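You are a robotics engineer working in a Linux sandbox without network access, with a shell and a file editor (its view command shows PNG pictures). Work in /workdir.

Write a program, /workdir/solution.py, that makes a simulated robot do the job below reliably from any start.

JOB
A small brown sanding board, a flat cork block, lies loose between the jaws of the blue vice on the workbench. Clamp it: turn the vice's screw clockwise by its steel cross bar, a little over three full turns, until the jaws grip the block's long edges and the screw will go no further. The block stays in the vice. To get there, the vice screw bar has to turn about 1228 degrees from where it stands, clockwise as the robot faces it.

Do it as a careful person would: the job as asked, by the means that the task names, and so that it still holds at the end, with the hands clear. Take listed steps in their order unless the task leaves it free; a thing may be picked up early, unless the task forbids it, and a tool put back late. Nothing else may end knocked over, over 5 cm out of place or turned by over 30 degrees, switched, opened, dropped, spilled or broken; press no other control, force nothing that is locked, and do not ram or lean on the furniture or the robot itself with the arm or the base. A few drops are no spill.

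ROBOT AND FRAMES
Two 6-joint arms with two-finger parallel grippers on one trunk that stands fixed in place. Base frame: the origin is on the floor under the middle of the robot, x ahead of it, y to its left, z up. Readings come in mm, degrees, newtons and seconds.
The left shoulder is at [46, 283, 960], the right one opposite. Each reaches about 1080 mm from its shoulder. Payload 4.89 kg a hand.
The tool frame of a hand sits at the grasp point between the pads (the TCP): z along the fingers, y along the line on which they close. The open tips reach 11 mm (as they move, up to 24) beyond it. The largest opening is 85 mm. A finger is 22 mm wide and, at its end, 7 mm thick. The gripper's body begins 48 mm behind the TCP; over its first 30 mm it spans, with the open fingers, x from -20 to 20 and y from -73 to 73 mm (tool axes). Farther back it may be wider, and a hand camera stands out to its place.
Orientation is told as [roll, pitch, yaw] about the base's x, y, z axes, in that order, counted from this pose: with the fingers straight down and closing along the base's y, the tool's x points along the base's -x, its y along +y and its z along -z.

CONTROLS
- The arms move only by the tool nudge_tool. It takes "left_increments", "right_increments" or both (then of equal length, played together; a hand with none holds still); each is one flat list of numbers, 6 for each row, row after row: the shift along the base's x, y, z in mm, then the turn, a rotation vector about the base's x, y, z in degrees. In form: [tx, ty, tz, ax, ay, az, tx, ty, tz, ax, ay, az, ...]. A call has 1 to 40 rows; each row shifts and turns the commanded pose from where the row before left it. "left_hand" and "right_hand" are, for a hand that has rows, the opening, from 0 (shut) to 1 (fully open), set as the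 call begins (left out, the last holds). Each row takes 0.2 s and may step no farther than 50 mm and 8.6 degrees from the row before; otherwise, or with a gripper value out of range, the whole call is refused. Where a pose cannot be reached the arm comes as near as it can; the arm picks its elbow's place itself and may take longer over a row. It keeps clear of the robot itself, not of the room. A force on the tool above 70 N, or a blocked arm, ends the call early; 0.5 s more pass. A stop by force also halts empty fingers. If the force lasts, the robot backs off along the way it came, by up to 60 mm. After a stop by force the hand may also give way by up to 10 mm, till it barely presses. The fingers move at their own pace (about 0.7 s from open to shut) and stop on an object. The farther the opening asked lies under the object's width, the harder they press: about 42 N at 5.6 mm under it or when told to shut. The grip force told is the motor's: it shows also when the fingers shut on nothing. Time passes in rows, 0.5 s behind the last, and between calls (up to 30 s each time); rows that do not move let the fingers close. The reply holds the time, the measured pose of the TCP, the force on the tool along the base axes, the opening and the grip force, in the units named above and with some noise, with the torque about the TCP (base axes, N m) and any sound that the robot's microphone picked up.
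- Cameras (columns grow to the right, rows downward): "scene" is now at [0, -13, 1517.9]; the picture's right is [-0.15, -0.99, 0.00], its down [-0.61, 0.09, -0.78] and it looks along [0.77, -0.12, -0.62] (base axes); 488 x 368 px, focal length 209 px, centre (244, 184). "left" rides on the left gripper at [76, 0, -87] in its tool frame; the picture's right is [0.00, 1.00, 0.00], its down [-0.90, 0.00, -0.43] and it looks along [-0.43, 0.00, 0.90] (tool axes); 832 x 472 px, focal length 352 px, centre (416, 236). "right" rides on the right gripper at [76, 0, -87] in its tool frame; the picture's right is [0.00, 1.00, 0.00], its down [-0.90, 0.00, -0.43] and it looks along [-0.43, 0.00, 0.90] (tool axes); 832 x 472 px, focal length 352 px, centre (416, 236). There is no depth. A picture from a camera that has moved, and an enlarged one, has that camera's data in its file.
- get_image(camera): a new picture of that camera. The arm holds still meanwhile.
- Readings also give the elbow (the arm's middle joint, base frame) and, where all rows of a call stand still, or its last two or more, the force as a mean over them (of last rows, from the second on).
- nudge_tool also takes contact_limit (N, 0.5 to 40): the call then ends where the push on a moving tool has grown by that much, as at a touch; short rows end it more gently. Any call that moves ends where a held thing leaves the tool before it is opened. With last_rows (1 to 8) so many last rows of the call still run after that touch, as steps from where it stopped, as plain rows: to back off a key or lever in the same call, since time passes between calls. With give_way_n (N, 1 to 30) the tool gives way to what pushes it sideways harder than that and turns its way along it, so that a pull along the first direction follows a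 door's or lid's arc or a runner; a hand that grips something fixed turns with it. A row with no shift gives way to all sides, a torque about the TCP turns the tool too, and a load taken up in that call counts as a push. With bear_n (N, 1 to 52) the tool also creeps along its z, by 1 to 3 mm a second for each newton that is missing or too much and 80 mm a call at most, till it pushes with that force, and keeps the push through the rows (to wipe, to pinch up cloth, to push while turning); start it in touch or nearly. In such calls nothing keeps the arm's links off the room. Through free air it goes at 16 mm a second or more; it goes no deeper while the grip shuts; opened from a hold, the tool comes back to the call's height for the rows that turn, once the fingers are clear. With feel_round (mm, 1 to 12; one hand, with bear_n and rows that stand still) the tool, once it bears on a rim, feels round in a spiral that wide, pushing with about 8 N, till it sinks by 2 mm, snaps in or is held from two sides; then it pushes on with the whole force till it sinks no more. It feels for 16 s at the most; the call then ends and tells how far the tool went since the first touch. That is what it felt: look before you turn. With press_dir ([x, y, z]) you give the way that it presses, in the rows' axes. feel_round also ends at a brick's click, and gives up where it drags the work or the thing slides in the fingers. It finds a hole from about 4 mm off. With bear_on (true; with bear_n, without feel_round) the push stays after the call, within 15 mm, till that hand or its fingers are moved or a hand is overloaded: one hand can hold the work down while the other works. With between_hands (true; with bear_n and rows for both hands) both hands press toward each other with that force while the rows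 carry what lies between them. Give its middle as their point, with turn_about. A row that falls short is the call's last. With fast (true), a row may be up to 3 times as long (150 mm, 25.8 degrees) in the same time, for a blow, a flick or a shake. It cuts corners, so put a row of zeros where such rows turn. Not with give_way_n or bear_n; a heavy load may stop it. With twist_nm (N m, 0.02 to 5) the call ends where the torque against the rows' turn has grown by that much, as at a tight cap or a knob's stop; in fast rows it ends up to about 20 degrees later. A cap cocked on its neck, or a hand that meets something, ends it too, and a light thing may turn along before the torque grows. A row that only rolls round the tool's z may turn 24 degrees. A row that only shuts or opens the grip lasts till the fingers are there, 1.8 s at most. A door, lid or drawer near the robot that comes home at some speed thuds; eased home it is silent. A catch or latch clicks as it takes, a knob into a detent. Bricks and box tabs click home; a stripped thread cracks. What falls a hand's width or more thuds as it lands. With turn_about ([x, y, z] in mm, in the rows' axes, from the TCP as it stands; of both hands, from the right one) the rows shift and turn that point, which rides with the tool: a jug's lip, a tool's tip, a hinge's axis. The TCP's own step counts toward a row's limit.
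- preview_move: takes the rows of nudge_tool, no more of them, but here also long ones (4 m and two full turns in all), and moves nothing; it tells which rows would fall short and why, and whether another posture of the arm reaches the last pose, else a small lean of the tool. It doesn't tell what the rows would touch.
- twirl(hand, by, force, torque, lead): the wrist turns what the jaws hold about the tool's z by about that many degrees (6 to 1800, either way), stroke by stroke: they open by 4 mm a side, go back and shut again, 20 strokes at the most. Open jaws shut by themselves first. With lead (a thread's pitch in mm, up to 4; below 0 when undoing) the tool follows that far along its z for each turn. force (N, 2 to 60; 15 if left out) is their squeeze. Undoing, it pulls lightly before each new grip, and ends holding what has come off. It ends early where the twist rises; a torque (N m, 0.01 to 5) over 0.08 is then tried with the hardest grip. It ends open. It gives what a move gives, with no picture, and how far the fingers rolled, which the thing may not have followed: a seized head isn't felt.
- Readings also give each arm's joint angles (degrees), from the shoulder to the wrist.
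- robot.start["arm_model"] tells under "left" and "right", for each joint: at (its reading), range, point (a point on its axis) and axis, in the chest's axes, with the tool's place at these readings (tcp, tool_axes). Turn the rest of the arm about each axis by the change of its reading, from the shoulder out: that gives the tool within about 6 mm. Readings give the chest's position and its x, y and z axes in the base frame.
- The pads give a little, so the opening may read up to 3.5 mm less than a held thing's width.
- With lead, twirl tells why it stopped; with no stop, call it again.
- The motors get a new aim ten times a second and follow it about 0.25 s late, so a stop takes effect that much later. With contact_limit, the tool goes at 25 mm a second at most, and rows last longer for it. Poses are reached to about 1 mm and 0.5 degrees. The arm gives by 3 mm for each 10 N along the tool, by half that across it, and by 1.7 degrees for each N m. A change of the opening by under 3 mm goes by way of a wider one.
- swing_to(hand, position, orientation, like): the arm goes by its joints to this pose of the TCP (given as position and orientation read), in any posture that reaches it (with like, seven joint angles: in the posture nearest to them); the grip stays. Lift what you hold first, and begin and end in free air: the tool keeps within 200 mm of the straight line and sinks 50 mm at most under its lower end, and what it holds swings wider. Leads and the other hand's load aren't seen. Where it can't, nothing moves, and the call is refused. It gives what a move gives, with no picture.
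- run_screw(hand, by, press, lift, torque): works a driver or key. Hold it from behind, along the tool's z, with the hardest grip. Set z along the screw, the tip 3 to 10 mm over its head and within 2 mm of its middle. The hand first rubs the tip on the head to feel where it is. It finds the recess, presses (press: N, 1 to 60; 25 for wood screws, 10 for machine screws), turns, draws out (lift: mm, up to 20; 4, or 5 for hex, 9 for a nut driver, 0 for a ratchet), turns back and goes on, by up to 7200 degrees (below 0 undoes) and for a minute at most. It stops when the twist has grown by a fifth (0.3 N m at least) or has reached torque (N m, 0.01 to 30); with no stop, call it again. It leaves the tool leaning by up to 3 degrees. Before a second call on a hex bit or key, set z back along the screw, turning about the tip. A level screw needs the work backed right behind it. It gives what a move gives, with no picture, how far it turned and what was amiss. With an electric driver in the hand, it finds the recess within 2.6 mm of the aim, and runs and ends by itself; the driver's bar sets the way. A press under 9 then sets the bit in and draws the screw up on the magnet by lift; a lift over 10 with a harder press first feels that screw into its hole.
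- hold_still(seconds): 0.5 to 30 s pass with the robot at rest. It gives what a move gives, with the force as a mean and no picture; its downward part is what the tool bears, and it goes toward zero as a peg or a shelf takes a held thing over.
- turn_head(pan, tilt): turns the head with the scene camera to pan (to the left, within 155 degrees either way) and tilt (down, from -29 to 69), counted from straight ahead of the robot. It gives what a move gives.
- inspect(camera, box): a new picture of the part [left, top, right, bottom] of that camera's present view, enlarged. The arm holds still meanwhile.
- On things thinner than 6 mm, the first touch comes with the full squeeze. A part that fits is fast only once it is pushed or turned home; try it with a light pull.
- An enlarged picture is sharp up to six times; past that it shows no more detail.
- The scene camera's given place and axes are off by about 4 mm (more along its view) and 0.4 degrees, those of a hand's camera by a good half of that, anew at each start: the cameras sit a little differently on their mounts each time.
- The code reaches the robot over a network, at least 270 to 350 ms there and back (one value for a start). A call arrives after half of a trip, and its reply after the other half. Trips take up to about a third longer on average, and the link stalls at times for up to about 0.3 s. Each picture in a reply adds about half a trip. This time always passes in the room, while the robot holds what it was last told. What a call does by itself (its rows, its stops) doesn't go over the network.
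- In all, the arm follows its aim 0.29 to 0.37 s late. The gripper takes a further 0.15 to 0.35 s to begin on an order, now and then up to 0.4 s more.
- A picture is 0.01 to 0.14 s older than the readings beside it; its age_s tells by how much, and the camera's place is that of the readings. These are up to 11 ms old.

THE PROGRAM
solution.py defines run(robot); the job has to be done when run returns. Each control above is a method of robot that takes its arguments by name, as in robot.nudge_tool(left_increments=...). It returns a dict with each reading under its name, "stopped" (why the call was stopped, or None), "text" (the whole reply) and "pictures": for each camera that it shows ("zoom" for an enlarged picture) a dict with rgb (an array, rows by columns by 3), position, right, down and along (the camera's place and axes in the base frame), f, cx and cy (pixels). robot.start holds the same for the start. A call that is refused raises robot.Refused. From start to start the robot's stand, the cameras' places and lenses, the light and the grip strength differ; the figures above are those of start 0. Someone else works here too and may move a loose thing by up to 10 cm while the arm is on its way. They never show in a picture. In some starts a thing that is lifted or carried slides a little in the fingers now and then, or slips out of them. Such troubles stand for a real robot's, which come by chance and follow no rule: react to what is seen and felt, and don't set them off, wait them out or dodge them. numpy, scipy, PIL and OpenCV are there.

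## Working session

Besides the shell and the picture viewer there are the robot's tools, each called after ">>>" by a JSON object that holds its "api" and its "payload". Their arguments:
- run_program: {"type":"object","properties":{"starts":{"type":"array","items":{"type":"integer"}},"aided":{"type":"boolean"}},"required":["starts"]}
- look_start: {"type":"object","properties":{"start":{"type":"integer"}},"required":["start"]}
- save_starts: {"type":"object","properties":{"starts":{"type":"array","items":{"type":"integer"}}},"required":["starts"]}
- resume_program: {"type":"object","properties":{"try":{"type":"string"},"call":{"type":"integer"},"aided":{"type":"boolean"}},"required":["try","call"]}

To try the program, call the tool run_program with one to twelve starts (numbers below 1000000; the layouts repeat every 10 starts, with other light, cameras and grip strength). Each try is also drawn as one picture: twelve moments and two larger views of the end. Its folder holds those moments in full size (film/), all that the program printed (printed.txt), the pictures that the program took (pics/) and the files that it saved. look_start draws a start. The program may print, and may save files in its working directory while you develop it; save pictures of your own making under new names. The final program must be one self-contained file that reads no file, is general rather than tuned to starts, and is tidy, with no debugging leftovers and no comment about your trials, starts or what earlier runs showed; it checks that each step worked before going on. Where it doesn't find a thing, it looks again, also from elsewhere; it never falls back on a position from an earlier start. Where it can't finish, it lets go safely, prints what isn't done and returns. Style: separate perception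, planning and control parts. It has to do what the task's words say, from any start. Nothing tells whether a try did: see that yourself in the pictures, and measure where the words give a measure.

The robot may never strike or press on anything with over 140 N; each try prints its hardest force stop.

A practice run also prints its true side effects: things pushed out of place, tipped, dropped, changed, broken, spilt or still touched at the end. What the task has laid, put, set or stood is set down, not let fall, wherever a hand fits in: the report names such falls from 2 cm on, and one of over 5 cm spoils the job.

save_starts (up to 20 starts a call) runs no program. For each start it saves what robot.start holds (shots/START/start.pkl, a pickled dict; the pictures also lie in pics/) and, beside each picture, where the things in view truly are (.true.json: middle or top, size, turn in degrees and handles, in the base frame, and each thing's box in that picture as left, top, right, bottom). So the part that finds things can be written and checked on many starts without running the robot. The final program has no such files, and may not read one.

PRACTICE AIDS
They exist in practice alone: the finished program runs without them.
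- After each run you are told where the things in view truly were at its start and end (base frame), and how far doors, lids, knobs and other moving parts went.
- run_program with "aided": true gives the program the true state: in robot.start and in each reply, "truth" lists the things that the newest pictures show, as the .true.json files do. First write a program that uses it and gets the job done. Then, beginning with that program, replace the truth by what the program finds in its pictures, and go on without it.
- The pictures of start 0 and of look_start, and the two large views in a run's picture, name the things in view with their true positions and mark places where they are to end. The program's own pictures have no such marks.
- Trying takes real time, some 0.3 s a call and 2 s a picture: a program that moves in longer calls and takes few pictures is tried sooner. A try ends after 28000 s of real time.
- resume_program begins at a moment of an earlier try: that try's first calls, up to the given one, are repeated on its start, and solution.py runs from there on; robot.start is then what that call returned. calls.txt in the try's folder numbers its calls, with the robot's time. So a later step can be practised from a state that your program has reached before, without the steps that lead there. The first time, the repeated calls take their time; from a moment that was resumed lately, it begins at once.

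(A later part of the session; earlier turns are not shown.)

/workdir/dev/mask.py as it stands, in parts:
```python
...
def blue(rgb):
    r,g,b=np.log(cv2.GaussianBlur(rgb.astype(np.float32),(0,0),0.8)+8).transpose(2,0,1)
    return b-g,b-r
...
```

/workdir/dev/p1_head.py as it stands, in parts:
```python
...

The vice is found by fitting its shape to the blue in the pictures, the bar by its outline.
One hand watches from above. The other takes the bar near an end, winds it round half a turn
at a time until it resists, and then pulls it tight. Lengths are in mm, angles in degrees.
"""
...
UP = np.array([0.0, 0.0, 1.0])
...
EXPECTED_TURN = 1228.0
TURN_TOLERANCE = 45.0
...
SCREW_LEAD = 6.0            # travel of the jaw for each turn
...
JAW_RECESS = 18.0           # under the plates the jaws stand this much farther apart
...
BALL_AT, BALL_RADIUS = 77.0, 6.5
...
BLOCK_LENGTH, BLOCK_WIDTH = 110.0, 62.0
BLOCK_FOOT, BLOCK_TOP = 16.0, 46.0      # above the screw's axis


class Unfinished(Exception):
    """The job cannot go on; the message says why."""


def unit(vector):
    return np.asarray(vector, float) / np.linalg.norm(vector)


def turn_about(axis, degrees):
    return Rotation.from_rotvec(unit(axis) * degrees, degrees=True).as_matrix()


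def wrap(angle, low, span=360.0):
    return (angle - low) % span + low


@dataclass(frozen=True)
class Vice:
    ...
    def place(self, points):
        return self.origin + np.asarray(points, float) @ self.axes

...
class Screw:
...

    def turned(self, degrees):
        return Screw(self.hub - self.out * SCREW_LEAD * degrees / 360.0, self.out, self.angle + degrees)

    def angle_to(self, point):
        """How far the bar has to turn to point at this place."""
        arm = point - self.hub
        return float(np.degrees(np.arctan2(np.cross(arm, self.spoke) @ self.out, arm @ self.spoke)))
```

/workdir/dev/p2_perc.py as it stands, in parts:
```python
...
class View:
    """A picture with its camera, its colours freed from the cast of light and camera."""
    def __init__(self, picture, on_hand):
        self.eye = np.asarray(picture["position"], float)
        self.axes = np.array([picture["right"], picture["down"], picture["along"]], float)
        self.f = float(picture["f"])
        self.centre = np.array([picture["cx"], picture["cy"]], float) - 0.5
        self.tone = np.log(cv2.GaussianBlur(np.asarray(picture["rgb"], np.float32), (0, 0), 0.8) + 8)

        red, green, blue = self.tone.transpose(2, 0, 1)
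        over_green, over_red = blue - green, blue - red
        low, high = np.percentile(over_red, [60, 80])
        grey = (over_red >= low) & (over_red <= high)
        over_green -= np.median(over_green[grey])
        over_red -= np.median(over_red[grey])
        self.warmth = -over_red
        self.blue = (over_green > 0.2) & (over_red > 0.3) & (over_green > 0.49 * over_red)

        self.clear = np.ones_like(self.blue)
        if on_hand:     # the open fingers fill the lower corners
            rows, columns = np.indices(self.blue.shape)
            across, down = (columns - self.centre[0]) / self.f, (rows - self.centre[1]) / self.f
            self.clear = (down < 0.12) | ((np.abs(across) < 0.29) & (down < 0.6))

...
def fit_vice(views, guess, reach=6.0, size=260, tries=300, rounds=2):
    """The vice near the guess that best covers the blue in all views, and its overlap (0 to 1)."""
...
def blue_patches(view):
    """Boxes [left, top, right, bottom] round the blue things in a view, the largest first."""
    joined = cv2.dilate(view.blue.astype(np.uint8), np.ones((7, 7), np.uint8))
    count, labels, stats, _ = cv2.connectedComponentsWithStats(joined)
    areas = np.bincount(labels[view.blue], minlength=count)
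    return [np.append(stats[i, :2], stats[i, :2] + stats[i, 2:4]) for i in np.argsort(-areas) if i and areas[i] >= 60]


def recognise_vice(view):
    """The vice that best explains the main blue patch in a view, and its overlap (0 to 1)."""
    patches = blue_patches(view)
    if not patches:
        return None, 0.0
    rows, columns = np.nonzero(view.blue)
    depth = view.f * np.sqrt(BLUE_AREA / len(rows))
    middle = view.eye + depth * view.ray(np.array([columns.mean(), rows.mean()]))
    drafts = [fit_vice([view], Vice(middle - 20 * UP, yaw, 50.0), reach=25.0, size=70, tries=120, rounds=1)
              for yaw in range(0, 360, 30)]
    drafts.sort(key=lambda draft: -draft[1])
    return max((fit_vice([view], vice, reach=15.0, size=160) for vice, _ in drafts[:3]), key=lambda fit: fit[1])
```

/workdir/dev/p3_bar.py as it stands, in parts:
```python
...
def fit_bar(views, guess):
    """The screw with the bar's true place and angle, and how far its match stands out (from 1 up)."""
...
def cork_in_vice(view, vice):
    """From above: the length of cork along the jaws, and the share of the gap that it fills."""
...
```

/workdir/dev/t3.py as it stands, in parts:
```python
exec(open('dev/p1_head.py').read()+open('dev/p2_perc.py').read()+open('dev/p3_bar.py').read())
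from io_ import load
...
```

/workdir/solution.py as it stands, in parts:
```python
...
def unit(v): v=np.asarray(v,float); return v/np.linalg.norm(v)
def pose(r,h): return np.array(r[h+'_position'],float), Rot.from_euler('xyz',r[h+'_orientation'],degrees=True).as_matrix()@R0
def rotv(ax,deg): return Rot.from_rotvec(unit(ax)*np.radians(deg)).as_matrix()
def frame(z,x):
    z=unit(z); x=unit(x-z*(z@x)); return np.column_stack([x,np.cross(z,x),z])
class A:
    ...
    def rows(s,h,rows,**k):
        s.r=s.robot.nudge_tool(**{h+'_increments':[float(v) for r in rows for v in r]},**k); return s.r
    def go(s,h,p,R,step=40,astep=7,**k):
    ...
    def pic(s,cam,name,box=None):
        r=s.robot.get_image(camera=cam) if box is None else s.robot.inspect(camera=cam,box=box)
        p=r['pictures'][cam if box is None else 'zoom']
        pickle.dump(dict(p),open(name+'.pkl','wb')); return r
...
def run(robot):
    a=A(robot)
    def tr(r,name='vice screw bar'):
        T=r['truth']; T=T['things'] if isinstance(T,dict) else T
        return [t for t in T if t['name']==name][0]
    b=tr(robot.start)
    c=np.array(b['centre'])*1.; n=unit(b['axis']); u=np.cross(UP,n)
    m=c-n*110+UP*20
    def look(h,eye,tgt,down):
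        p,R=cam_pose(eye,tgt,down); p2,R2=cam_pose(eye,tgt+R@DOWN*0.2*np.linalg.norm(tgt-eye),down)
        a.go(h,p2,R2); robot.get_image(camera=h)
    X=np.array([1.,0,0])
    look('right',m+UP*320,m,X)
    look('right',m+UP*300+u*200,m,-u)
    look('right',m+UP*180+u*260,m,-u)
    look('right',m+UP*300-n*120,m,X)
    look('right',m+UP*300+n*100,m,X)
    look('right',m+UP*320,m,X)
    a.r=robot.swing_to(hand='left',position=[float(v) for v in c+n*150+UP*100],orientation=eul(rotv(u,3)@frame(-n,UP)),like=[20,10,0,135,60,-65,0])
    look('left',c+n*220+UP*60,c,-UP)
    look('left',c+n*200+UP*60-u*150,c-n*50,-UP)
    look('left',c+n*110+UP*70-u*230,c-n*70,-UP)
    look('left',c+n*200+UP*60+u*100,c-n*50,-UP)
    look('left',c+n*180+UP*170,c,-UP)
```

```bash
cd /workdir; python3 - <<'E'
s=open('dev/p2_perc.py').read()
s=s.replace('''    """The vice that best explains the main blue patch in a view, and its overlap (0 to 1)."""
    patches = blue_patches(view)
    if not patches:
        return None, 0.0
    rows, columns = np.nonzero(view.blue)
''','''    """The vice that best explains the blue in a view, and its overlap (0 to 1)."""
    rows, columns = np.nonzero(view.blue)
    if len(rows) < 200:
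        return None, 0.0
''')
open('dev/p2_perc.py','w').write(s)
s=open('dev/p1_head.py').read()
s=s.replace('''above the screw's axis

''','''above the screw's axis

# The robot
HAND_AT_REST = np.diag([-1.0, 1.0, -1.0])       # the tool's axes at orientation [0, 0, 0]
FULL_OPENING = 85.0
ROW_SHIFT, ROW_TURN, ROWS_PER_CALL = 40.0, 7.5, 40
WRIST_ON_TOP = [20, 10, 0, 135, 60, -65, 0]     # posture in which a level hand rolls freely both ways

# The handling
GRIP_RADIUS = 66.0          # from the screw's axis
GRIP_STANDOFF = 12.0        # of the TCP from the bar, so that only the fingertips hold it
CLEAR_STANDOFF = 50.0
LOOK_STANDOFF = 100.0
STROKE_FROM, STROKE_TO = -150.0, 90.0           # angles of the bar that the wrist can follow
LOOSE_OPENING, LIGHT_OPENING = 38.0, 8.0
TOUCH = 12.0                # N
TIGHT_TORQUE = 3.6          # N m
ARM_STIFFNESS = 6.7         # N for each mm across the tool

''',1)
open('dev/p1_head.py','w').write(s)
E
cat > dev/p4_plan.py <<'E'
# ------------------------------------------------------------------------------ planning
# A pose is the TCP's position and the tool's axes (as columns) in the base frame.

def tool_axes(fingers, camera_side):
    z = unit(fingers)
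    x = unit(camera_side - z * (z @ camera_side))
    return np.column_stack([x, np.cross(z, x), z])


def choose_hands(vice):
    """The hand that turns (on the side to which the screw points) and the one that watches."""
    return ("left", "right") if vice.axes[0][1] >= 0 else ("right", "left")


def overhead_pose(vice, out, height):
    """Fingers down over the screw's line, so that the vice lies across the picture."""
    along = vice.axes[1]
    return vice.place([out, 0, height]), tool_axes(-UP, along if along @ vice.origin < 0 else -along)


def staging_pose(screw, side):
    """Fingers down in free air, off to the hand's own side, from where the wrist can swing over."""
    sideways = np.cross(screw.out, UP) * (1 if side == "left" else -1)
    return screw.hub + 260 * screw.out + 200 * sideways + 210 * UP, HAND_AT_REST


def facing_pose(screw):
    """Fingers towards the vice and camera on top, well clear of it."""
    return screw.hub + 150 * screw.out + 100 * UP, tool_axes(-screw.out - 0.1 * UP, UP)


def axis_pose(screw, standoff, roll=0.0):
    """On the screw's axis and pointing along it, rolled clockwise from camera on top."""
    return screw.hub + standoff * screw.out, tool_axes(-screw.out, replace(screw, angle=roll).spoke)


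def bar_pose(screw, standoff):
    """In front of the bar's end, the fingers either side of it."""
    return screw.hub + standoff * screw.out + GRIP_RADIUS * screw.spoke, tool_axes(-screw.out, screw.spoke)


def stroke_poses(screw):
    """The poses that carry the bar's end round to the end of the stroke, following the thread."""
    stroke = STROKE_TO - screw.angle
    turns = np.linspace(0.0, stroke, int(np.ceil(stroke / ROW_TURN)) + 1)
    return [bar_pose(screw.turned(turn), GRIP_STANDOFF) for turn in turns]


def step_between(start, end):
    turn = Rotation.from_matrix(end[1] @ start[1].T).as_rotvec(degrees=True)
    return np.append(end[0] - start[0], turn)


def rows_through(poses):
    """Rows for nudge_tool that lead straight from each pose to the next."""
    rows = []
    for start, end in itertools.pairwise(poses):
        step = step_between(start, end)
        size = max(np.linalg.norm(step[:3]) / ROW_SHIFT, np.linalg.norm(step[3:]) / ROW_TURN)
        count = max(1, int(np.ceil(size - 0.01)))
        rows += [step / count] * count
    return rows


def still(count):
    return [np.zeros(6)] * count


E
cat > dev/p5_ctrl.py <<'E'
# ------------------------------------------------------------------------------ control

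class Rig:
    """The robot, with its latest readings."""

    def __init__(self, robot):
        self.robot = robot
        self.readings = dict(robot.start)

    def do(self, control, **arguments):
        reply = getattr(self.robot, control)(**arguments)
        self.readings.update(reply)
        return reply

    def view(self, camera):
        return View(self.do("get_image", camera=camera)["pictures"][camera], on_hand=camera != "scene")

    def close_up(self, view, box):
        """An enlarged scene picture of this box and what lies around it."""
        middle, half = (box[:2] + box[2:]) / 2, max(box[2:] - box[:2])
        limits = np.tile(view.blue.shape[::-1], 2)
        wide = np.clip(np.append(middle - half, middle + half), 0, limits)
        return View(self.do("inspect", camera="scene", box=[int(v) for v in wide])["pictures"]["zoom"], on_hand=False)


class Hand:
    def __init__(self, rig, side):
        self.rig, self.side = rig, side
        self.idle_load = np.zeros(6)

    def reading(self, name):
        return np.asarray(self.rig.readings[f"{self.side}_{name}"], float)

    @property
    def pose(self):
        turn = Rotation.from_euler("xyz", self.reading("orientation"), degrees=True)
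        return self.reading("position"), turn.as_matrix() @ HAND_AT_REST

    def view(self):
        return self.rig.view(self.side)

    def zero_load(self):
        self.idle_load = np.append(self.reading("force"), self.reading("torque"))

    def torque_on(self, screw):
        """The clockwise torque that the hand puts on the screw, in N m."""
        load = np.append(self.reading("force"), self.reading("torque")) - self.idle_load
        return float((load[3:] + np.cross((self.pose[0] - screw.hub) / 1000, load[:3])) @ screw.out)

    def play(self, rows, opening=None, **guards):
        """Runs the rows; false if something ended them early."""
        if opening is not None:
            guards[f"{self.side}_hand"] = opening / FULL_OPENING
        for first in range(0, len(rows), ROWS_PER_CALL):
            increments = np.concatenate(rows[first:first + ROWS_PER_CALL]).tolist()
            if self.rig.do("nudge_tool", **{f"{self.side}_increments": increments}, **guards)["stopped"]:
                return False
        return True

    def is_at(self, pose):
        miss = step_between(self.pose, pose)
        return np.linalg.norm(miss[:3]) < 6.0 and np.linalg.norm(miss[3:]) < 3.0

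    def move(self, *poses, opening=None):
        """Through free air by way of these poses."""
        for way in (poses, poses[-1:]):
            if not self.play(rows_through([self.pose, *way]) + still(1), opening):
                raise Unfinished(f"the {self.side} hand met something on its way")
            if self.is_at(poses[-1]):
                return
        raise Unfinished(f"the {self.side} hand cannot reach where it has to go")

    def swing(self, pose, posture):
        orientation = Rotation.from_matrix(pose[1] @ HAND_AT_REST.T).as_euler("xyz", degrees=True)
        reply = self.rig.do("swing_to", hand=self.side, position=pose[0].tolist(),
                            orientation=orientation.tolist(), like=posture)
        if reply["stopped"] or not self.is_at(pose):
            raise Unfinished(f"the {self.side} hand could not swing round to face the vice")

    def rise_to(self, height):
        position, axes = self.pose
        if position[2] < height - 5:
            self.move((np.append(position[:2], height), axes))

    def set_opening(self, opening):
        self.play(still(4), opening)

    def let_go(self):
        """Opens, and then draws straight back."""
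        self.set_opening(LOOSE_OPENING)
        self.play([np.append(-self.pose[1][:, 2] * (CLEAR_STANDOFF - GRIP_STANDOFF) / 2, np.zeros(3))] * 2 + still(1))


def take_bar(hand, screw):
    """Takes the bar's end in a light grip; false if it is not between the fingers."""
    hand.move(axis_pose(screw, CLEAR_STANDOFF), bar_pose(screw, CLEAR_STANDOFF), opening=LOOSE_OPENING)
    if not hand.play(rows_through([hand.pose, bar_pose(screw, GRIP_STANDOFF)]) + still(3), contact_limit=TOUCH):
        return False
    hand.zero_load()
    hand.set_opening(LIGHT_OPENING)
    return holds_bar(hand)


def holds_bar(hand):
    return LIGHT_OPENING + 0.8 < hand.reading("gripper_width") < 2 * BALL_RADIUS + 4


def follow_hand(hand, screw):
    """The screw as it stands with the bar in this hand."""
    return screw.turned(screw.angle_to(hand.pose[0]))


def wind(hand, screw):
    """Carries the bar through one stroke. Gives the screw after it, and whether it resisted."""
    if hand.play(rows_through(stroke_poses(screw)) + still(1), contact_limit=TOUCH):
        return follow_hand(hand, replace(screw, angle=screw.angle).turned(STROKE_TO - screw.angle)), False
    return follow_hand(hand, screw.turned((STROKE_TO - screw.angle) / 2)), True


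def pull_tight(hand, screw):
    """Pulls at the bar in small steps. Gives the screw after it, and whether it goes no further."""
    hand.set_opening(0.0)
    first = screw = follow_hand(hand, screw)
    strain, advance, firm_steps = 0.0, 0.0, 0
    for _ in range(40):
        missing = TIGHT_TORQUE - hand.torque_on(screw)
        firm_steps = firm_steps + 1 if missing < 0.15 and advance < 0.3 else 0
        if firm_steps == 2 or screw.angle - first.angle > 40:
            break
        step = float(np.clip(1.5 * missing * 1000 / GRIP_RADIUS / ARM_STIFFNESS, 0.0, 5.0))
        forward = np.cross(screw.spoke, screw.out)
        if not hand.play([np.append(step * forward, -screw.out * min(advance, ROW_TURN))] + still(3)):
            return follow_hand(hand, screw), False
        advance = screw.angle_to(hand.pose[0])
        screw = screw.turned(advance)
        strain += step - np.radians(advance) * GRIP_RADIUS
    hand.play([np.append(-max(strain, 0.0) / 5 * np.cross(screw.spoke, screw.out), np.zeros(3))] * 5)
    return screw, firm_steps == 2


# ------------------------------------------------------------------------------ the job

def find_vice(rig):
    """Roughly, with the head's camera; if need be with the hands out of the way and looking round."""
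    for attempt, pan in enumerate((None, 0, -30, 30, -60, 60)):
        if attempt == 1:
            for side in ("left", "right"):
                Hand(rig, side).rise_to(rig.readings[f"{side}_position"][2] + 120)
        if pan is not None:
            rig.do("turn_head", pan=pan, tilt=40)
        view = rig.view("scene")
        for box in blue_patches(view)[:3]:
            vice, overlap = recognise_vice(rig.close_up(view, box))
            if overlap > 0.65:
                return vice
    raise Unfinished("I cannot find the vice")


def survey_vice(watcher, vice, places):
    """Looks down from these places along the screw, the last over the jaws; else again from higher up.

    Gives the vice, and whether the block lies lengthwise between its jaws and fills the gap.
    """
    seen = False
    for height in (240.0, 270.0, 300.0):
        views = []
        for out in places:
            pose = overhead_pose(vice, vice.gap / 2 + out, height)
            watcher.rise_to(pose[0][2])
            watcher.move(pose, opening=FULL_OPENING)
            views.append(watcher.view())
        fitted, overlap = fit_vice(views, vice, rounds=3)
        if overlap > 0.75:
            vice, seen = fitted, True
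            length, filled = cork_in_vice(views[-1], vice)
            if length > (BLOCK_LENGTH + BLOCK_WIDTH) / 2 and filled > 0.6:
                return vice, True
    if not seen:
        raise Unfinished("I cannot make out the vice from above")
    return vice, False


def find_bar(worker, screw):
    """Looks with the hand rolled either way, which evens out the error of the camera's mount."""
    for standoff, rolls in ((LOOK_STANDOFF, (0, 90, -90)), (LOOK_STANDOFF + 30, (0, 120, -120)),
                            (LOOK_STANDOFF - 15, (0, 60, -60))):
        views = []
        for roll in rolls:
            worker.move(axis_pose(screw, standoff), axis_pose(screw, standoff, roll), opening=FULL_OPENING)
            views.append(worker.view())
        found, contrast = fit_bar(views, screw)
        if contrast > 1.5 and np.linalg.norm(found.hub - screw.hub) < 15:
            return found
    raise Unfinished("I cannot make out the screw's bar")


def turn_until_tight(worker, screw):
    """Stroke after stroke. Gives the screw at its stop, and how far it was turned."""
    turned, misses = 0.0, 0
    for _ in range(20):
        screw = replace(screw, angle=wrap(screw.angle, STROKE_FROM, 180.0))
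        after, tight, held = screw, False, take_bar(worker, screw)
        if held:
            after, resisted = wind(worker, screw)
            held = holds_bar(worker)
            if held and resisted:
                after, tight = pull_tight(worker, after)
        worker.let_go()
        if not held:
            misses += 1
            if misses > 3:
                raise Unfinished(f"I cannot keep hold of the bar, after {turned:.0f} degrees")
            seen = find_bar(worker, after)
            after = replace(seen, angle=after.angle + wrap(seen.angle - after.angle, -90.0, 180.0))
        turned += after.angle - screw.angle
        screw = after
        if tight:
            return screw, turned
        if turned > EXPECTED_TURN + 180:
            break
    raise Unfinished(f"the screw has not come tight after {turned:.0f} degrees")


def confirm_clamped(watcher, vice, turned):
    expected = replace(vice, gap=vice.gap - SCREW_LEAD * turned / 360.0)
    vice, has_block = survey_vice(watcher, expected, places=(0.0,))
    width = vice.gap + JAW_RECESS
    if not has_block:
        raise Unfinished("the screw is tight, but I do not see the block between the jaws")
    if abs(width - BLOCK_WIDTH) > 6.0 or abs(turned - EXPECTED_TURN) > TURN_TOLERANCE:
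        raise Unfinished(f"the screw came tight after {turned:.0f} degrees with the jaws {width:.0f} mm apart, "
                         "so they may not grip the block's long edges")
    print(f"Done: the screw came tight after {turned:.0f} degrees, and the jaws, {width:.0f} mm apart, hold the block.")


def run(robot):
    rig = Rig(robot)
    at_bar = None
    try:
        vice = find_vice(rig)
        worker, watcher = (Hand(rig, side) for side in choose_hands(vice))
        vice, has_block = survey_vice(watcher, vice, places=(70.0, 0.0))
        if not has_block:
            raise Unfinished("I do not see the block lying lengthwise between the jaws")

        staging = staging_pose(vice.screw, worker.side)
        worker.rise_to(staging[0][2])
        worker.move(staging)
        worker.swing(facing_pose(vice.screw), WRIST_ON_TOP)

        at_bar = worker
        screw, turned = turn_until_tight(worker, find_bar(worker, vice.screw))
        at_bar = None
        worker.move(axis_pose(screw, LOOK_STANDOFF), facing_pose(screw), opening=FULL_OPENING)
        confirm_clamped(watcher, vice, turned)
    except (Unfinished, robot.Refused) as reason:
        print(f"The block is not known to be clamped: {reason}.")
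        if at_bar:
            at_bar.let_go()
E
cat > dev/hooks.py <<'E'


# ---- dev only
np.set_printoptions(precision=2,suppress=True,linewidth=200)
_R={}
def _truth(name):
    T=_R['rig'].readings.get('truth')
    if not T: return None
    T=T['things'] if isinstance(T,dict) else T
    return next((t for t in T if t['name']==name),None)
def _wrapf(name,fmt):
    f=globals()[name]
    def g(*a,**k):
        out=f(*a,**k)
        try: print('%6.1f'%_R['rig'].readings['clock'],name,fmt(out,*a))
        except Exception as e: print(name,'dbg fail',repr(e))
        return out
    globals()[name]=g
def _err(s):
    t=_truth('vice screw bar')
    if not t: return s.hub
    return 'err',np.array([s.out,np.cross(UP,s.out),UP])@(s.hub-t['centre']),'true turned',round(3828-t['now'],1)
_init=Rig.__init__
def _i(self,robot): _init(self,robot); _R['rig']=self
Rig.__init__=_i
_wrapf('recognise_vice',lambda o,*a:(_err(o[0].screw),round(o[0].yaw,1),round(o[0].gap,1),round(o[1],2)))
_wrapf('survey_vice',lambda o,*a:(_err(o[0].screw),round(o[0].yaw,2),round(o[0].gap,1),o[1]))
_wrapf('cork_in_vice',lambda o,*a:o)
_wrapf('fit_bar',lambda o,*a:(_err(o[0]),round(o[0].angle,1),round(o[1],2)))
def _h(h): return float(h.reading('gripper_width')),float(h.reading('grasp_force')),h.pose[1].T@h.reading('force'),h.pose[1].T@h.reading('torque')
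_wrapf('take_bar',lambda o,h,s:(bool(o),round(s.angle,1),_h(h)))
_wrapf('wind',lambda o,h,s:(round(o[0].angle,1),o[1],_err(o[0]),_h(h),h.rig.readings['stopped']))
_wrapf('pull_tight',lambda o,h,s:(round(o[0].angle,1),o[1],_err(o[0]),_h(h)))
_t=Hand.torque_on
def _tq(h,s):
    v=_t(h,s); print('   tq %.2f ang %.2f'%(v,s.angle),_err(s)[-1],_h(h)); return v
Hand.torque_on=_tq
E
cat > dev/build.sh <<'E'
cd /workdir; cat dev/p1_head.py dev/p2_perc.py dev/p3_bar.py dev/p4_plan.py dev/p5_ctrl.py > solution.py
[ "$1" = dev ] && cat dev/hooks.py >> solution.py
python3 -m py_compile solution.py
E
sh dev/build.sh dev
```

```text
(no output)
```

>>> {"api": "run_program", "payload": {"starts": [1], "aided": true}}

```text
start 1: the program ran to its end; ended at 542 s after 215 calls; force stops 0; side effects: none; picture: runs/007_start1/film.png
truly, at the start (base frame, mm): vice screw bar middle [540.0, -17.0, 926.0], turned to 3828.0 degrees (shut 0.0, open 200.0); sanding block middle [614.0, -91.0, 957.0], turned 45.0 degrees; vice jaw middle [593.0, -70.0, 950.0], slid to 63.8 (shut 0.0, open 80.0); black chopstick middle [529.0, -359.0, 883.0], turned -133.0 degrees; black chopstick middle [544.0, -375.0, 883.0], turned -134.0 degrees; red chopstick middle [578.0, -409.0, 883.0], turned -137.0 degrees; red chopstick middle [594.0, -424.0, 883.0], turned -138.0 degrees
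truly, at the end (base frame, mm): vice screw bar middle [555.0, -31.0, 926.0], turned to 2609.9 degrees (shut 0.0, open 200.0); sanding block middle [622.0, -99.0, 957.0], turned 45.0 degrees; vice jaw middle [607.0, -84.0, 950.0], slid to 43.5 (shut 0.0, open 80.0); black chopstick middle [529.0, -359.0, 883.0], turned -133.0 degrees; black chopstick middle [544.0, -375.0, 883.0], turned -134.0 degrees; red chopstick middle [578.0, -409.0, 883.0], turned -137.0 degrees; red chopstick middle [594.0, -424.0, 883.0], turned -138.0 degrees
truly, parts that move: vice screw bar turns from 0 (shut) to 200 (open) degrees: 3828 at the start, 2609.9 to 3828 on the way, 2609.9 at the end; vice jaw slides from 0 (shut) to 80 (open) mm: 63.8 at the start, 43.5 to 63.8 on the way, 43.5 at the end
y([-0.9 ,  0.79,  0.61]), 'true turned', 1218.1), (12.2, 21.7, array([-0.42, -5.36,  0.16]), array([ 0.01, -0.11, -0.23])))
 497.2 take_bar (True, np.float64(-0.1), (12.0, 10.9, array([0.1 , 2.4 , 0.27]), array([-0.11, -0.02,  0.02])))
 498.8 wind (np.float64(-1.0), True, ('err', array([-0.89,  0.79,  0.61]), 'true turned', 1217.6), (12.1, 11.9, array([ 1.44, -0.82, -0.7 ]), array([ 0.01, -0.04, -0.18])), "stopped in row 2 (left hand): the force on the tool changed by as much as was asked; the commanded pose now lies on the row's line, as far along as the tool got")
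   tq 0.40 ang -1.03 1217.6 (12.1, 21.6, array([ 0.11,  0.13, -0.43]), array([-0.11, -0.16, -0.43]))
   tq 1.29 ang -0.97 1217.6 (12.1, 21.2, array([ -1.08, -12.62,  -0.21]), array([ 0.04, -0.21, -0.48]))
   tq 2.07 ang -0.78 1217.6 (12.1, 22.3, array([ -1.83, -24.75,   0.33]), array([ 0.15, -0.08, -0.46]))
   tq 2.94 ang -0.60 1217.7 (12.1, 22.1, array([ -2.16, -38.13,   0.61]), array([ 0.27, -0.11, -0.44]))
   tq 3.28 ang 0.02 1218.0 (12.1, 20.9, array([ -3.41, -43.03,   1.82]), array([ 0.35, -0.08, -0.44]))
 509.7 pull_tight (np.float64(0.0), False, ('err', array([-0.91,  0.79,  0.61]), 'true turned', 1218.1), (12.1, 21.9, array([ 0.07, -6.1 , -1.19]), array([ 0.07, -0.05, -0.23])))
 521.6 take_bar (True, np.float64(0.0), (12.0, 11.1, array([ 0.6 , -6.64,  1.46]), array([ 0.07, -0.01, -0.06])))
 523.2 wind (np.float64(-0.3), True, ('err', array([-0.9 ,  0.79,  0.61]), 'true turned', 1218.1), (12.0, 10.7, array([ 0.9 , -0.05,  0.43]), array([-0.01, -0.07, -0.12])), "stopped in row 2 (left hand): the force on the tool changed by as much as was asked; the commanded pose now lies on the row's line, as far along as the tool got")
   tq 0.21 ang -0.31 1218.1 (12.0, 22.0, array([-0.21, -1.86,  1.95]), array([ 0.04, -0.03, -0.08]))
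   tq 0.98 ang -0.24 1218.1 (12.0, 20.9, array([ -1.58, -12.48,  -0.97]), array([ 0.06, -0.06, -0.16]))
   tq 2.00 ang -0.05 1218.1 (12.0, 21.5, array([ -1.15, -25.74,   1.53]), array([ 0.23,  0.01, -0.33]))
   tq 3.04 ang 0.14 1218.1 (12.0, 21.5, array([ -0.63, -40.34,  -0.65]), array([ 0.36, -0.03, -0.45]))
   tq 3.26 ang 0.20 1218.1 (12.0, 21.2, array([ -1.2 , -43.39,  -2.32]), array([ 0.39,  0.02, -0.47]))
 534.2 pull_tight (np.float64(0.1), False, ('err', array([-0.91,  0.79,  0.61]), 'true turned', 1218.1), (11.9, 21.3, array([-0.05, -7.01,  0.09]), array([ 0.06, -0.02,  0.02])))
The block is not known to be clamped: the screw has not come tight after 1218 degrees.
```

```bash
cd /workdir; cat > dev/pr.sh <<'E'
sed -e 's/np.float64//g; s/array//g; s/the force on the tool changed by.*//' "$@"
E
sh dev/pr.sh runs/007_start1/printed.txt | head -42
```

```text
   0.0 recognise_vice (('err', ([  2.15,  -6.92, -11.79]), 'true turned', 0.0), (135.4), 67.3, (0.9))
   9.1 cork_in_vice (109.0, 1.0)
   9.1 survey_vice (('err', ([1.28, 1.25, 2.41]), 'true turned', 0.0), (135.26), 65.3, True)
  29.0 fit_bar (('err', ([-1.12,  0.18,  0.61]), 'true turned', 0.0), (42.5), (2.07))
  44.9 take_bar (True, (-137.5), (11.9, 12.7, ([-1.69, -1.99, -1.5 ]), ([-0.02,  0.02,  0.01])))
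  56.6 wind ((88.8), False, ('err', ([-0.65,  0.16,  0.61]), 'true turned', 226.7), (11.9, 13.2, ([-3.2 , -2.23, -5.57]), ([-0.01,  0.03, -0.02])), None)
  73.2 take_bar (True, (-91.2), (12.2, 12.8, ([0.7 , 0.31, 0.43]), ([-0.03,  0.04,  0.01])))
  82.7 wind ((90.3), False, ('err', ([-0.85,  0.15,  0.61]), 'true turned', 408.0), (12.2, 13.0, ([-3.4 , -1.71, -2.1 ]), ([-0.01,  0.01,  0.01])), None)
  99.6 take_bar (True, (-89.7), (12.0, 12.5, ([ 0.77, -1.1 , -0.06]), ([ 0.04,  0.01, -0.06])))
 109.3 wind ((89.6), False, ('err', ([-1.01,  0.13,  0.61]), 'true turned', 587.3), (12.0, 12.9, ([ 2.55, -0.7 ,  2.11]), ([-0.04, -0.  , -0.01])), None)
 125.6 take_bar (True, (-90.4), (11.9, 10.9, ([-0.07, -0.5 , -0.07]), ([ 0.04, -0.  ,  0.08])))
 135.2 wind ((90.2), False, ('err', ([-1.19,  0.12,  0.61]), 'true turned', 767.9), (11.9, 10.6, ([-4.39, -0.27, -0.96]), ([ 0.01, -0.07, -0.01])), None)
 151.3 take_bar (True, (-89.8), (11.9, 10.8, ([-0.21,  0.4 ,  0.49]), ([ 0.04, -0.02, -0.05])))
 160.9 wind ((89.1), False, ('err', ([-1.35,  0.11,  0.61]), 'true turned', 947.1), (11.9, 10.7, ([-0.71,  0.6 ,  0.01]), ([ 0.01,  0.02, -0.07])), None)
 177.3 take_bar (True, (-90.9), (11.6, 13.0, ([0.13, 0.8 , 0.43]), ([ 0.01, -0.01, -0.01])))
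 186.8 wind ((90.6), False, ('err', ([-0.83,  0.8 ,  0.61]), 'true turned', 1128.3), (11.6, 12.4, ([-0.9 , -1.6 , -8.27]), ([ 0.05,  0.05, -0.01])), None)
 203.0 take_bar (True, (-89.4), (12.1, 11.2, ([ 0.09,  1.2 , -0.92]), ([ 0.07, -0.  , -0.03])))
 208.5 wind ((-3.1), True, ('err', ([-0.85,  0.79,  0.61]), 'true turned', 1215.4), (12.1, 10.7, ([0.89, 1.29, 1.83]), ([-0.02,  0.  ,  0.03])), "stopped in row 13 (left hand): 
   tq -0.16 ang -3.27 1215.4 (12.1, 22.1, ([-0.28,  2.64,  4.3 ]), ([ 0.02, -0.03, -0.03]))
   tq 0.97 ang -3.14 1215.4 (12.1, 21.9, ([ -3.76, -12.77,   6.53]), ([-0.01, -0.09, -0.13]))
   tq 1.75 ang -2.20 1216.1 (12.1, 21.9, ([ -6.92, -22.58,   5.26]), ([ 0.2 , -0.08, -0.25]))
   tq 2.54 ang -0.79 1217.2 (12.1, 21.9, ([-10.37, -32.67,   7.9 ]), ([ 0.3 , -0.14, -0.37]))
   tq 2.97 ang -0.36 1217.7 (12.1, 21.3, ([ -8.54, -38.23,   7.66]), ([ 0.26, -0.13, -0.43]))
 219.7 pull_tight ((0.0), False, ('err', ([-0.91,  0.79,  0.61]), 'true turned', 1218.1), (12.1, 21.6, ([-2.82, -5.17,  0.57]), ([-0.01, -0.02, -0.09])))
 232.1 take_bar (True, (0.0), (12.1, 10.2, ([-0.11, -0.43,  0.85]), ([-0.03,  0.04, -0.01])))
 233.6 wind ((-0.5), True, ('err', ([-0.9 ,  0.79,  0.61]), 'true turned', 1218.0), (12.1, 11.0, ([ 0.36, -1.08, -1.19]), ([ 0.02, -0.  ,  0.03])), "stopped in row 2 (left hand): 
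   tq 0.15 ang -0.60 1218.0 (12.1, 21.5, ([ 0.45, -1.15,  0.72]), ([-0.05,  0.04, -0.07]))
   tq 0.98 ang -0.47 1217.9 (12.1, 22.0, ([ -0.87, -12.2 ,   0.38]), ([-0.02, -0.07, -0.16]))
   tq 1.88 ang -0.29 1217.9 (12.1, 21.7, ([ -0.83, -25.16,   0.47]), ([ 0.16, -0.07, -0.21]))
   tq 2.54 ang -0.23 1218.0 (12.1, 21.5, ([ -0.97, -33.37,   2.39]), ([ 0.23, -0.05, -0.32]))
 243.1 pull_tight ((-0.0), False, ('err', ([-0.91,  0.79,  0.61]), 'true turned', 1218.1), (12.1, 21.9, ([-0.92, -4.52, -0.22]), ([-0.01,  0.  , -0.15])))
 255.8 take_bar (True, (-0.0), (12.3, 11.3, ([ 0.9 , -0.78, -0.91]), ([-0.03, -0.  , -0.04])))
 257.4 wind ((-0.7), True, ('err', ([-0.9 ,  0.79,  0.61]), 'true turned', 1218.0), (12.3, 10.5, ([ 0.69, -0.12, -0.21]), ([ 0.06,  0.01, -0.13])), "stopped in row 2 (left hand): 
   tq 0.04 ang -0.67 1218.0 (12.3, 21.9, ([0.11, 0.22, 0.77]), ([ 0.01, -0.09, -0.08]))
   tq 1.02 ang -0.60 1218.0 (12.3, 21.6, ([ -1.25, -13.44,   0.69]), ([ 0.05, -0.01, -0.17]))
   tq 2.03 ang -0.48 1218.0 (12.3, 22.4, ([ -1.9 , -26.61,  -1.71]), ([ 0.16, -0.06, -0.32]))
   tq 3.04 ang -0.35 1218.0 (12.3, 21.9, ([ -1.37, -40.56,  -0.07]), ([ 0.22, -0.1 , -0.42]))
 266.9 pull_tight ((-0.4), False, ('err', ([-0.9 ,  0.79,  0.61]), 'true turned', 1218.1), (12.3, 21.3, ([-1.29, -5.69,  1.16]), ([-0.03, -0.07, -0.12])))
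 279.1 take_bar (True, (-0.4), (11.9, 10.6, ([2.16, 3.98, 0.56]), ([0.03, 0.01, 0.04])))
 280.6 wind ((-1.3), True, ('err', ([-0.89,  0.79,  0.61]), 'true turned', 1217.2), (12.6, 12.0, ([ 0.52, -1.23,  0.52]), ([ 0.  ,  0.  , -0.19])), "stopped in row 2 (left hand): 
   tq 0.28 ang -1.28 1217.2 (12.6, 21.9, ([-0.41, -0.27, -0.28]), ([-0.02, -0.05, -0.29]))
   tq 1.11 ang -1.22 1217.1 (12.0, 22.0, ([ -0.91, -12.03,   1.5 ]), ([ 0.07, -0.07, -0.34]))
```

```bash
cd /workdir; awk '$2>200 && $2<224' runs/007_start1/calls.txt; sh dev/build.sh dev; cat >> solution.py <<'E'
_p=Hand.play
def _pl(h,rows,opening=None,**k):
    ok=_p(h,rows,opening,**k)
    if not ok: print('STOP',h.rig.readings['text'])
    return ok
Hand.play=_pl
def run(robot):
    rig=Rig(robot); h=Hand(rig,'left')
    n=turn_about(UP,135.26)[:,0]
    s=Screw(np.array([555,-31,926.])+np.array([n,np.cross(UP,n),UP]).T@[-.85,.79,.61],n,-3.1)
    pull_tight(h,s)
E
```

```text
53 200.6 s nudge_tool
54 203.0 s nudge_tool
55 208.5 s nudge_tool
56 210.7 s nudge_tool
57 212.5 s nudge_tool
58 214.3 s nudge_tool
59 216.2 s nudge_tool
60 218.0 s nudge_tool
61 219.7 s nudge_tool
62 222.3 s nudge_tool
```

>>> {"api": "resume_program", "payload": {"try": "runs/007_start1", "call": 55, "aided": true}}

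```text
start 1: the program ran to its end; ended at 216 s after 6 calls; force stops 0; side effects: bench vice screw is still touched; picture: runs/008_start1/film.png
truly, at the start (base frame, mm): vice screw bar middle [540.0, -17.0, 926.0], turned to 3828.0 degrees (shut 0.0, open 200.0); sanding block middle [614.0, -91.0, 957.0], turned 45.0 degrees; vice jaw middle [593.0, -70.0, 950.0], slid to 63.8 (shut 0.0, open 80.0); black chopstick middle [529.0, -359.0, 883.0], turned -133.0 degrees; black chopstick middle [544.0, -375.0, 883.0], turned -134.0 degrees; red chopstick middle [578.0, -409.0, 883.0], turned -137.0 degrees; red chopstick middle [594.0, -424.0, 883.0], turned -138.0 degrees
truly, at the end (base frame, mm): vice screw bar middle [555.0, -31.0, 926.0], turned to 2609.9 degrees (shut 0.0, open 200.0); sanding block middle [622.0, -99.0, 957.0], turned 45.0 degrees; vice jaw middle [607.0, -84.0, 950.0], slid to 43.5 (shut 0.0, open 80.0); black chopstick middle [529.0, -359.0, 883.0], turned -133.0 degrees; black chopstick middle [544.0, -375.0, 883.0], turned -134.0 degrees; red chopstick middle [578.0, -409.0, 883.0], turned -137.0 degrees; red chopstick middle [594.0, -424.0, 883.0], turned -138.0 degrees
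truly, parts that move: vice screw bar turns from 0 (shut) to 200 (open) degrees: 3828 at the start, 2609.9 to 3828 on the way, 2609.9 at the end; vice jaw slides from 0 (shut) to 80 (open) mm: 63.8 at the start, 43.5 to 63.8 on the way, 43.5 at the end
   tq -0.08 ang -3.13 1215.5 (11.9, 22.4, array([0.29, 2.57, 4.23]), array([-0.06, -0.04, -0.08]))
   tq 1.02 ang -3.01 1215.5 (11.9, 21.5, array([ -4.38, -12.91,   7.07]), array([ 0.04, -0.11, -0.15]))
   tq 1.74 ang -2.21 1216.1 (11.9, 21.5, array([ -3.53, -23.37,   5.04]), array([ 0.16, -0.08, -0.19]))
   tq 2.49 ang -0.97 1217.1 (11.9, 21.8, array([ -7.53, -31.97,   6.2 ]), array([ 0.19, -0.13, -0.36]))
   tq 3.06 ang -0.36 1217.8 (11.9, 22.2, array([ -8.9 , -39.57,   5.73]), array([ 0.34, -0.09, -0.42]))
STOP clock: 215.9
left_position: [546.8, -23.8, 992.7]
left_orientation: [-81.6, 88.0, 55.5]
left_force: [4.0, 1.8, -3.8]
left_mean force: [33.66, 27.95, -9.35]
left_torque: [-0.05, 0.11, 0.0]
left_gripper_width: 11.9
left_grasp_force: 22.6
left_joint angles: [23.3, 15.8, 0.0, 118.7, 44.2, -70.5, -2.1]
left_elbow: [163.8, 368.4, 1367.8]
right_position: [616.9, -85.3, 1154.2]
right_orientation: [-0.4, -0.1, 45.3]
right_force: [-0.3, 0.7, 0.0]
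right_mean force: [-0.54, 0.07, -0.37]
right_torque: [0.02, -0.03, -0.04]
right_gripper_width: 85.3
right_grasp_force: 0.1
right_joint angles: [19.2, 19.9, 0.0, 64.8, 84.9, 90.3, -26.1]
right_elbow: [196.0, -365.7, 1358.8]
left joints allow a turn about the tool's z of: [170.0, -170.0]
chest position: [0.1, 0.3, 960.1]
chest axes: [[1.0, -0.0001, -0.0002], [0.0001, 1.0, -0.0001], [0.0002, 0.0001, 1.0]]
head pan, tilt: [7.7, 48.8]
stopped in row 4 (left hand): the held thing left the tool; the commanded pose is now the measured one
 215.9 pull_tight (-0.1, False, ('err', array([-0.9 ,  0.79,  0.61]), 'true turned', 1218.1), (11.9, 22.6, array([-3.93, -3.91,  1.72]), array([-0.  , -0.05, -0.11])))
```

```bash
cd /workdir; python3 - <<'E'
import re
def sub(f,a,b):
    s=open(f).read(); assert a in s,(f,a); open(f,'w').write(s.replace(a,b,1))
sub('dev/p1_head.py','GRIP_RADIUS = 66.0          # from the screw\'s axis','GRIP_RADIUS = 73.0          # from the screw\'s axis: the pads cover the ball at the bar\'s end')
sub('dev/p1_head.py','TIGHT_TORQUE = 3.6 ','PUSH_OFFSET = FULL_OPENING / 2 - BALL_RADIUS    # of the TCP ahead of the ball that an open finger touches\nTIGHT_TORQUE = 3.8 ')
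sub('dev/p1_head.py','''    def turned(self''','''    @property
    def forward(self):
        """The way in which that end moves as the screw turns clockwise."""
        return np.cross(self.spoke, self.out)

    def turned(self''')
sub('dev/p1_head.py','''        return float(np.degrees(np.arctan2(np.cross(arm, self.spoke) @ self.out, arm @ self.spoke)))''','''        return float(np.degrees(np.arctan2(arm @ self.forward, arm @ self.spoke)))''')
sub('dev/p1_head.py','then pulls it tight','then pushes it tight')
sub('dev/p4_plan.py','''def stroke_poses''','''def push_pose(screw, lead):
    """The wide open hand with its trailing finger against the bar's end, and this much beyond."""
    position, axes = bar_pose(screw, 0.0)
    return position + (PUSH_OFFSET + lead) * screw.forward, axes


def stroke_poses''')
s=open('dev/p5_ctrl.py').read()
a=s.index('def follow_hand'); b=s.index('# ------------------------------------------------------------------------------ the job')
s=s[:a]+'''def wind(hand, screw):
    """Carries the bar through one stroke. Gives the screw after it, and whether it resisted."""
    finished = hand.play(rows_through(stroke_poses(screw)) + still(1), contact_limit=TOUCH)
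    midway = screw.turned((STROKE_TO - screw.angle) / 2)
    return midway.turned(midway.angle_to(hand.pose[0])), not finished


def push_tight(hand, screw):
    """Pushes the bar on in small steps, with a wide open finger, which a weak grip cannot let down.

    Gives the screw after it, and whether it stood still under the full torque.
    """
    hand.set_opening(FULL_OPENING)
    first, lead, advance, firm_steps = screw, -3.0, 0.0, 0
    aim = push_pose(screw, lead)
    hand.move(aim)
    for _ in range(30):
        missing = TIGHT_TORQUE - hand.torque_on(screw)
        firm_steps = firm_steps + 1 if missing < 0.2 and advance < 0.3 else 0
        if firm_steps == 2 or screw.angle - first.angle > 25.0:
            break
        missing_force = 1000 * missing / BALL_AT
        lead += float(np.clip(1.5 * missing_force / ARM_STIFFNESS, 0.0, 4.0))
        last, aim = aim, push_pose(screw, lead)
        if not hand.play(rows_through([last, aim]) + still(3)):
            aim = hand.pose
            break
        advance = max(screw.angle_to(hand.pose[0] - PUSH_OFFSET * screw.forward), 0.0)
        screw = screw.turned(advance)
        lead -= np.radians(advance) * GRIP_RADIUS
    hand.play(rows_through([aim, push_pose(screw, 0.0), push_pose(screw, -15.0), bar_pose(screw, GRIP_STANDOFF)]))
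    return screw, firm_steps == 2


'''+s[b:]
s=s.replace('pull_tight','push_tight')
s=s.replace('''        self.set_opening(LOOSE_OPENING)
        self.play([np''','''        if self.reading("gripper_width") < LOOSE_OPENING:
            self.set_opening(LOOSE_OPENING)
        self.play([np''')
open('dev/p5_ctrl.py','w').write(s)
sub('dev/hooks.py','pull_tight','push_tight')
open('dev/hooks.py','a').write('''_p=Hand.play
def _pl(h,rows,opening=None,**k):
    ok=_p(h,rows,opening,**k)
    if not ok: print('STOP',h.rig.readings['stopped'])
    return ok
Hand.play=_pl
''')
E
sh dev/build.sh dev
```

```text
(no output)
```

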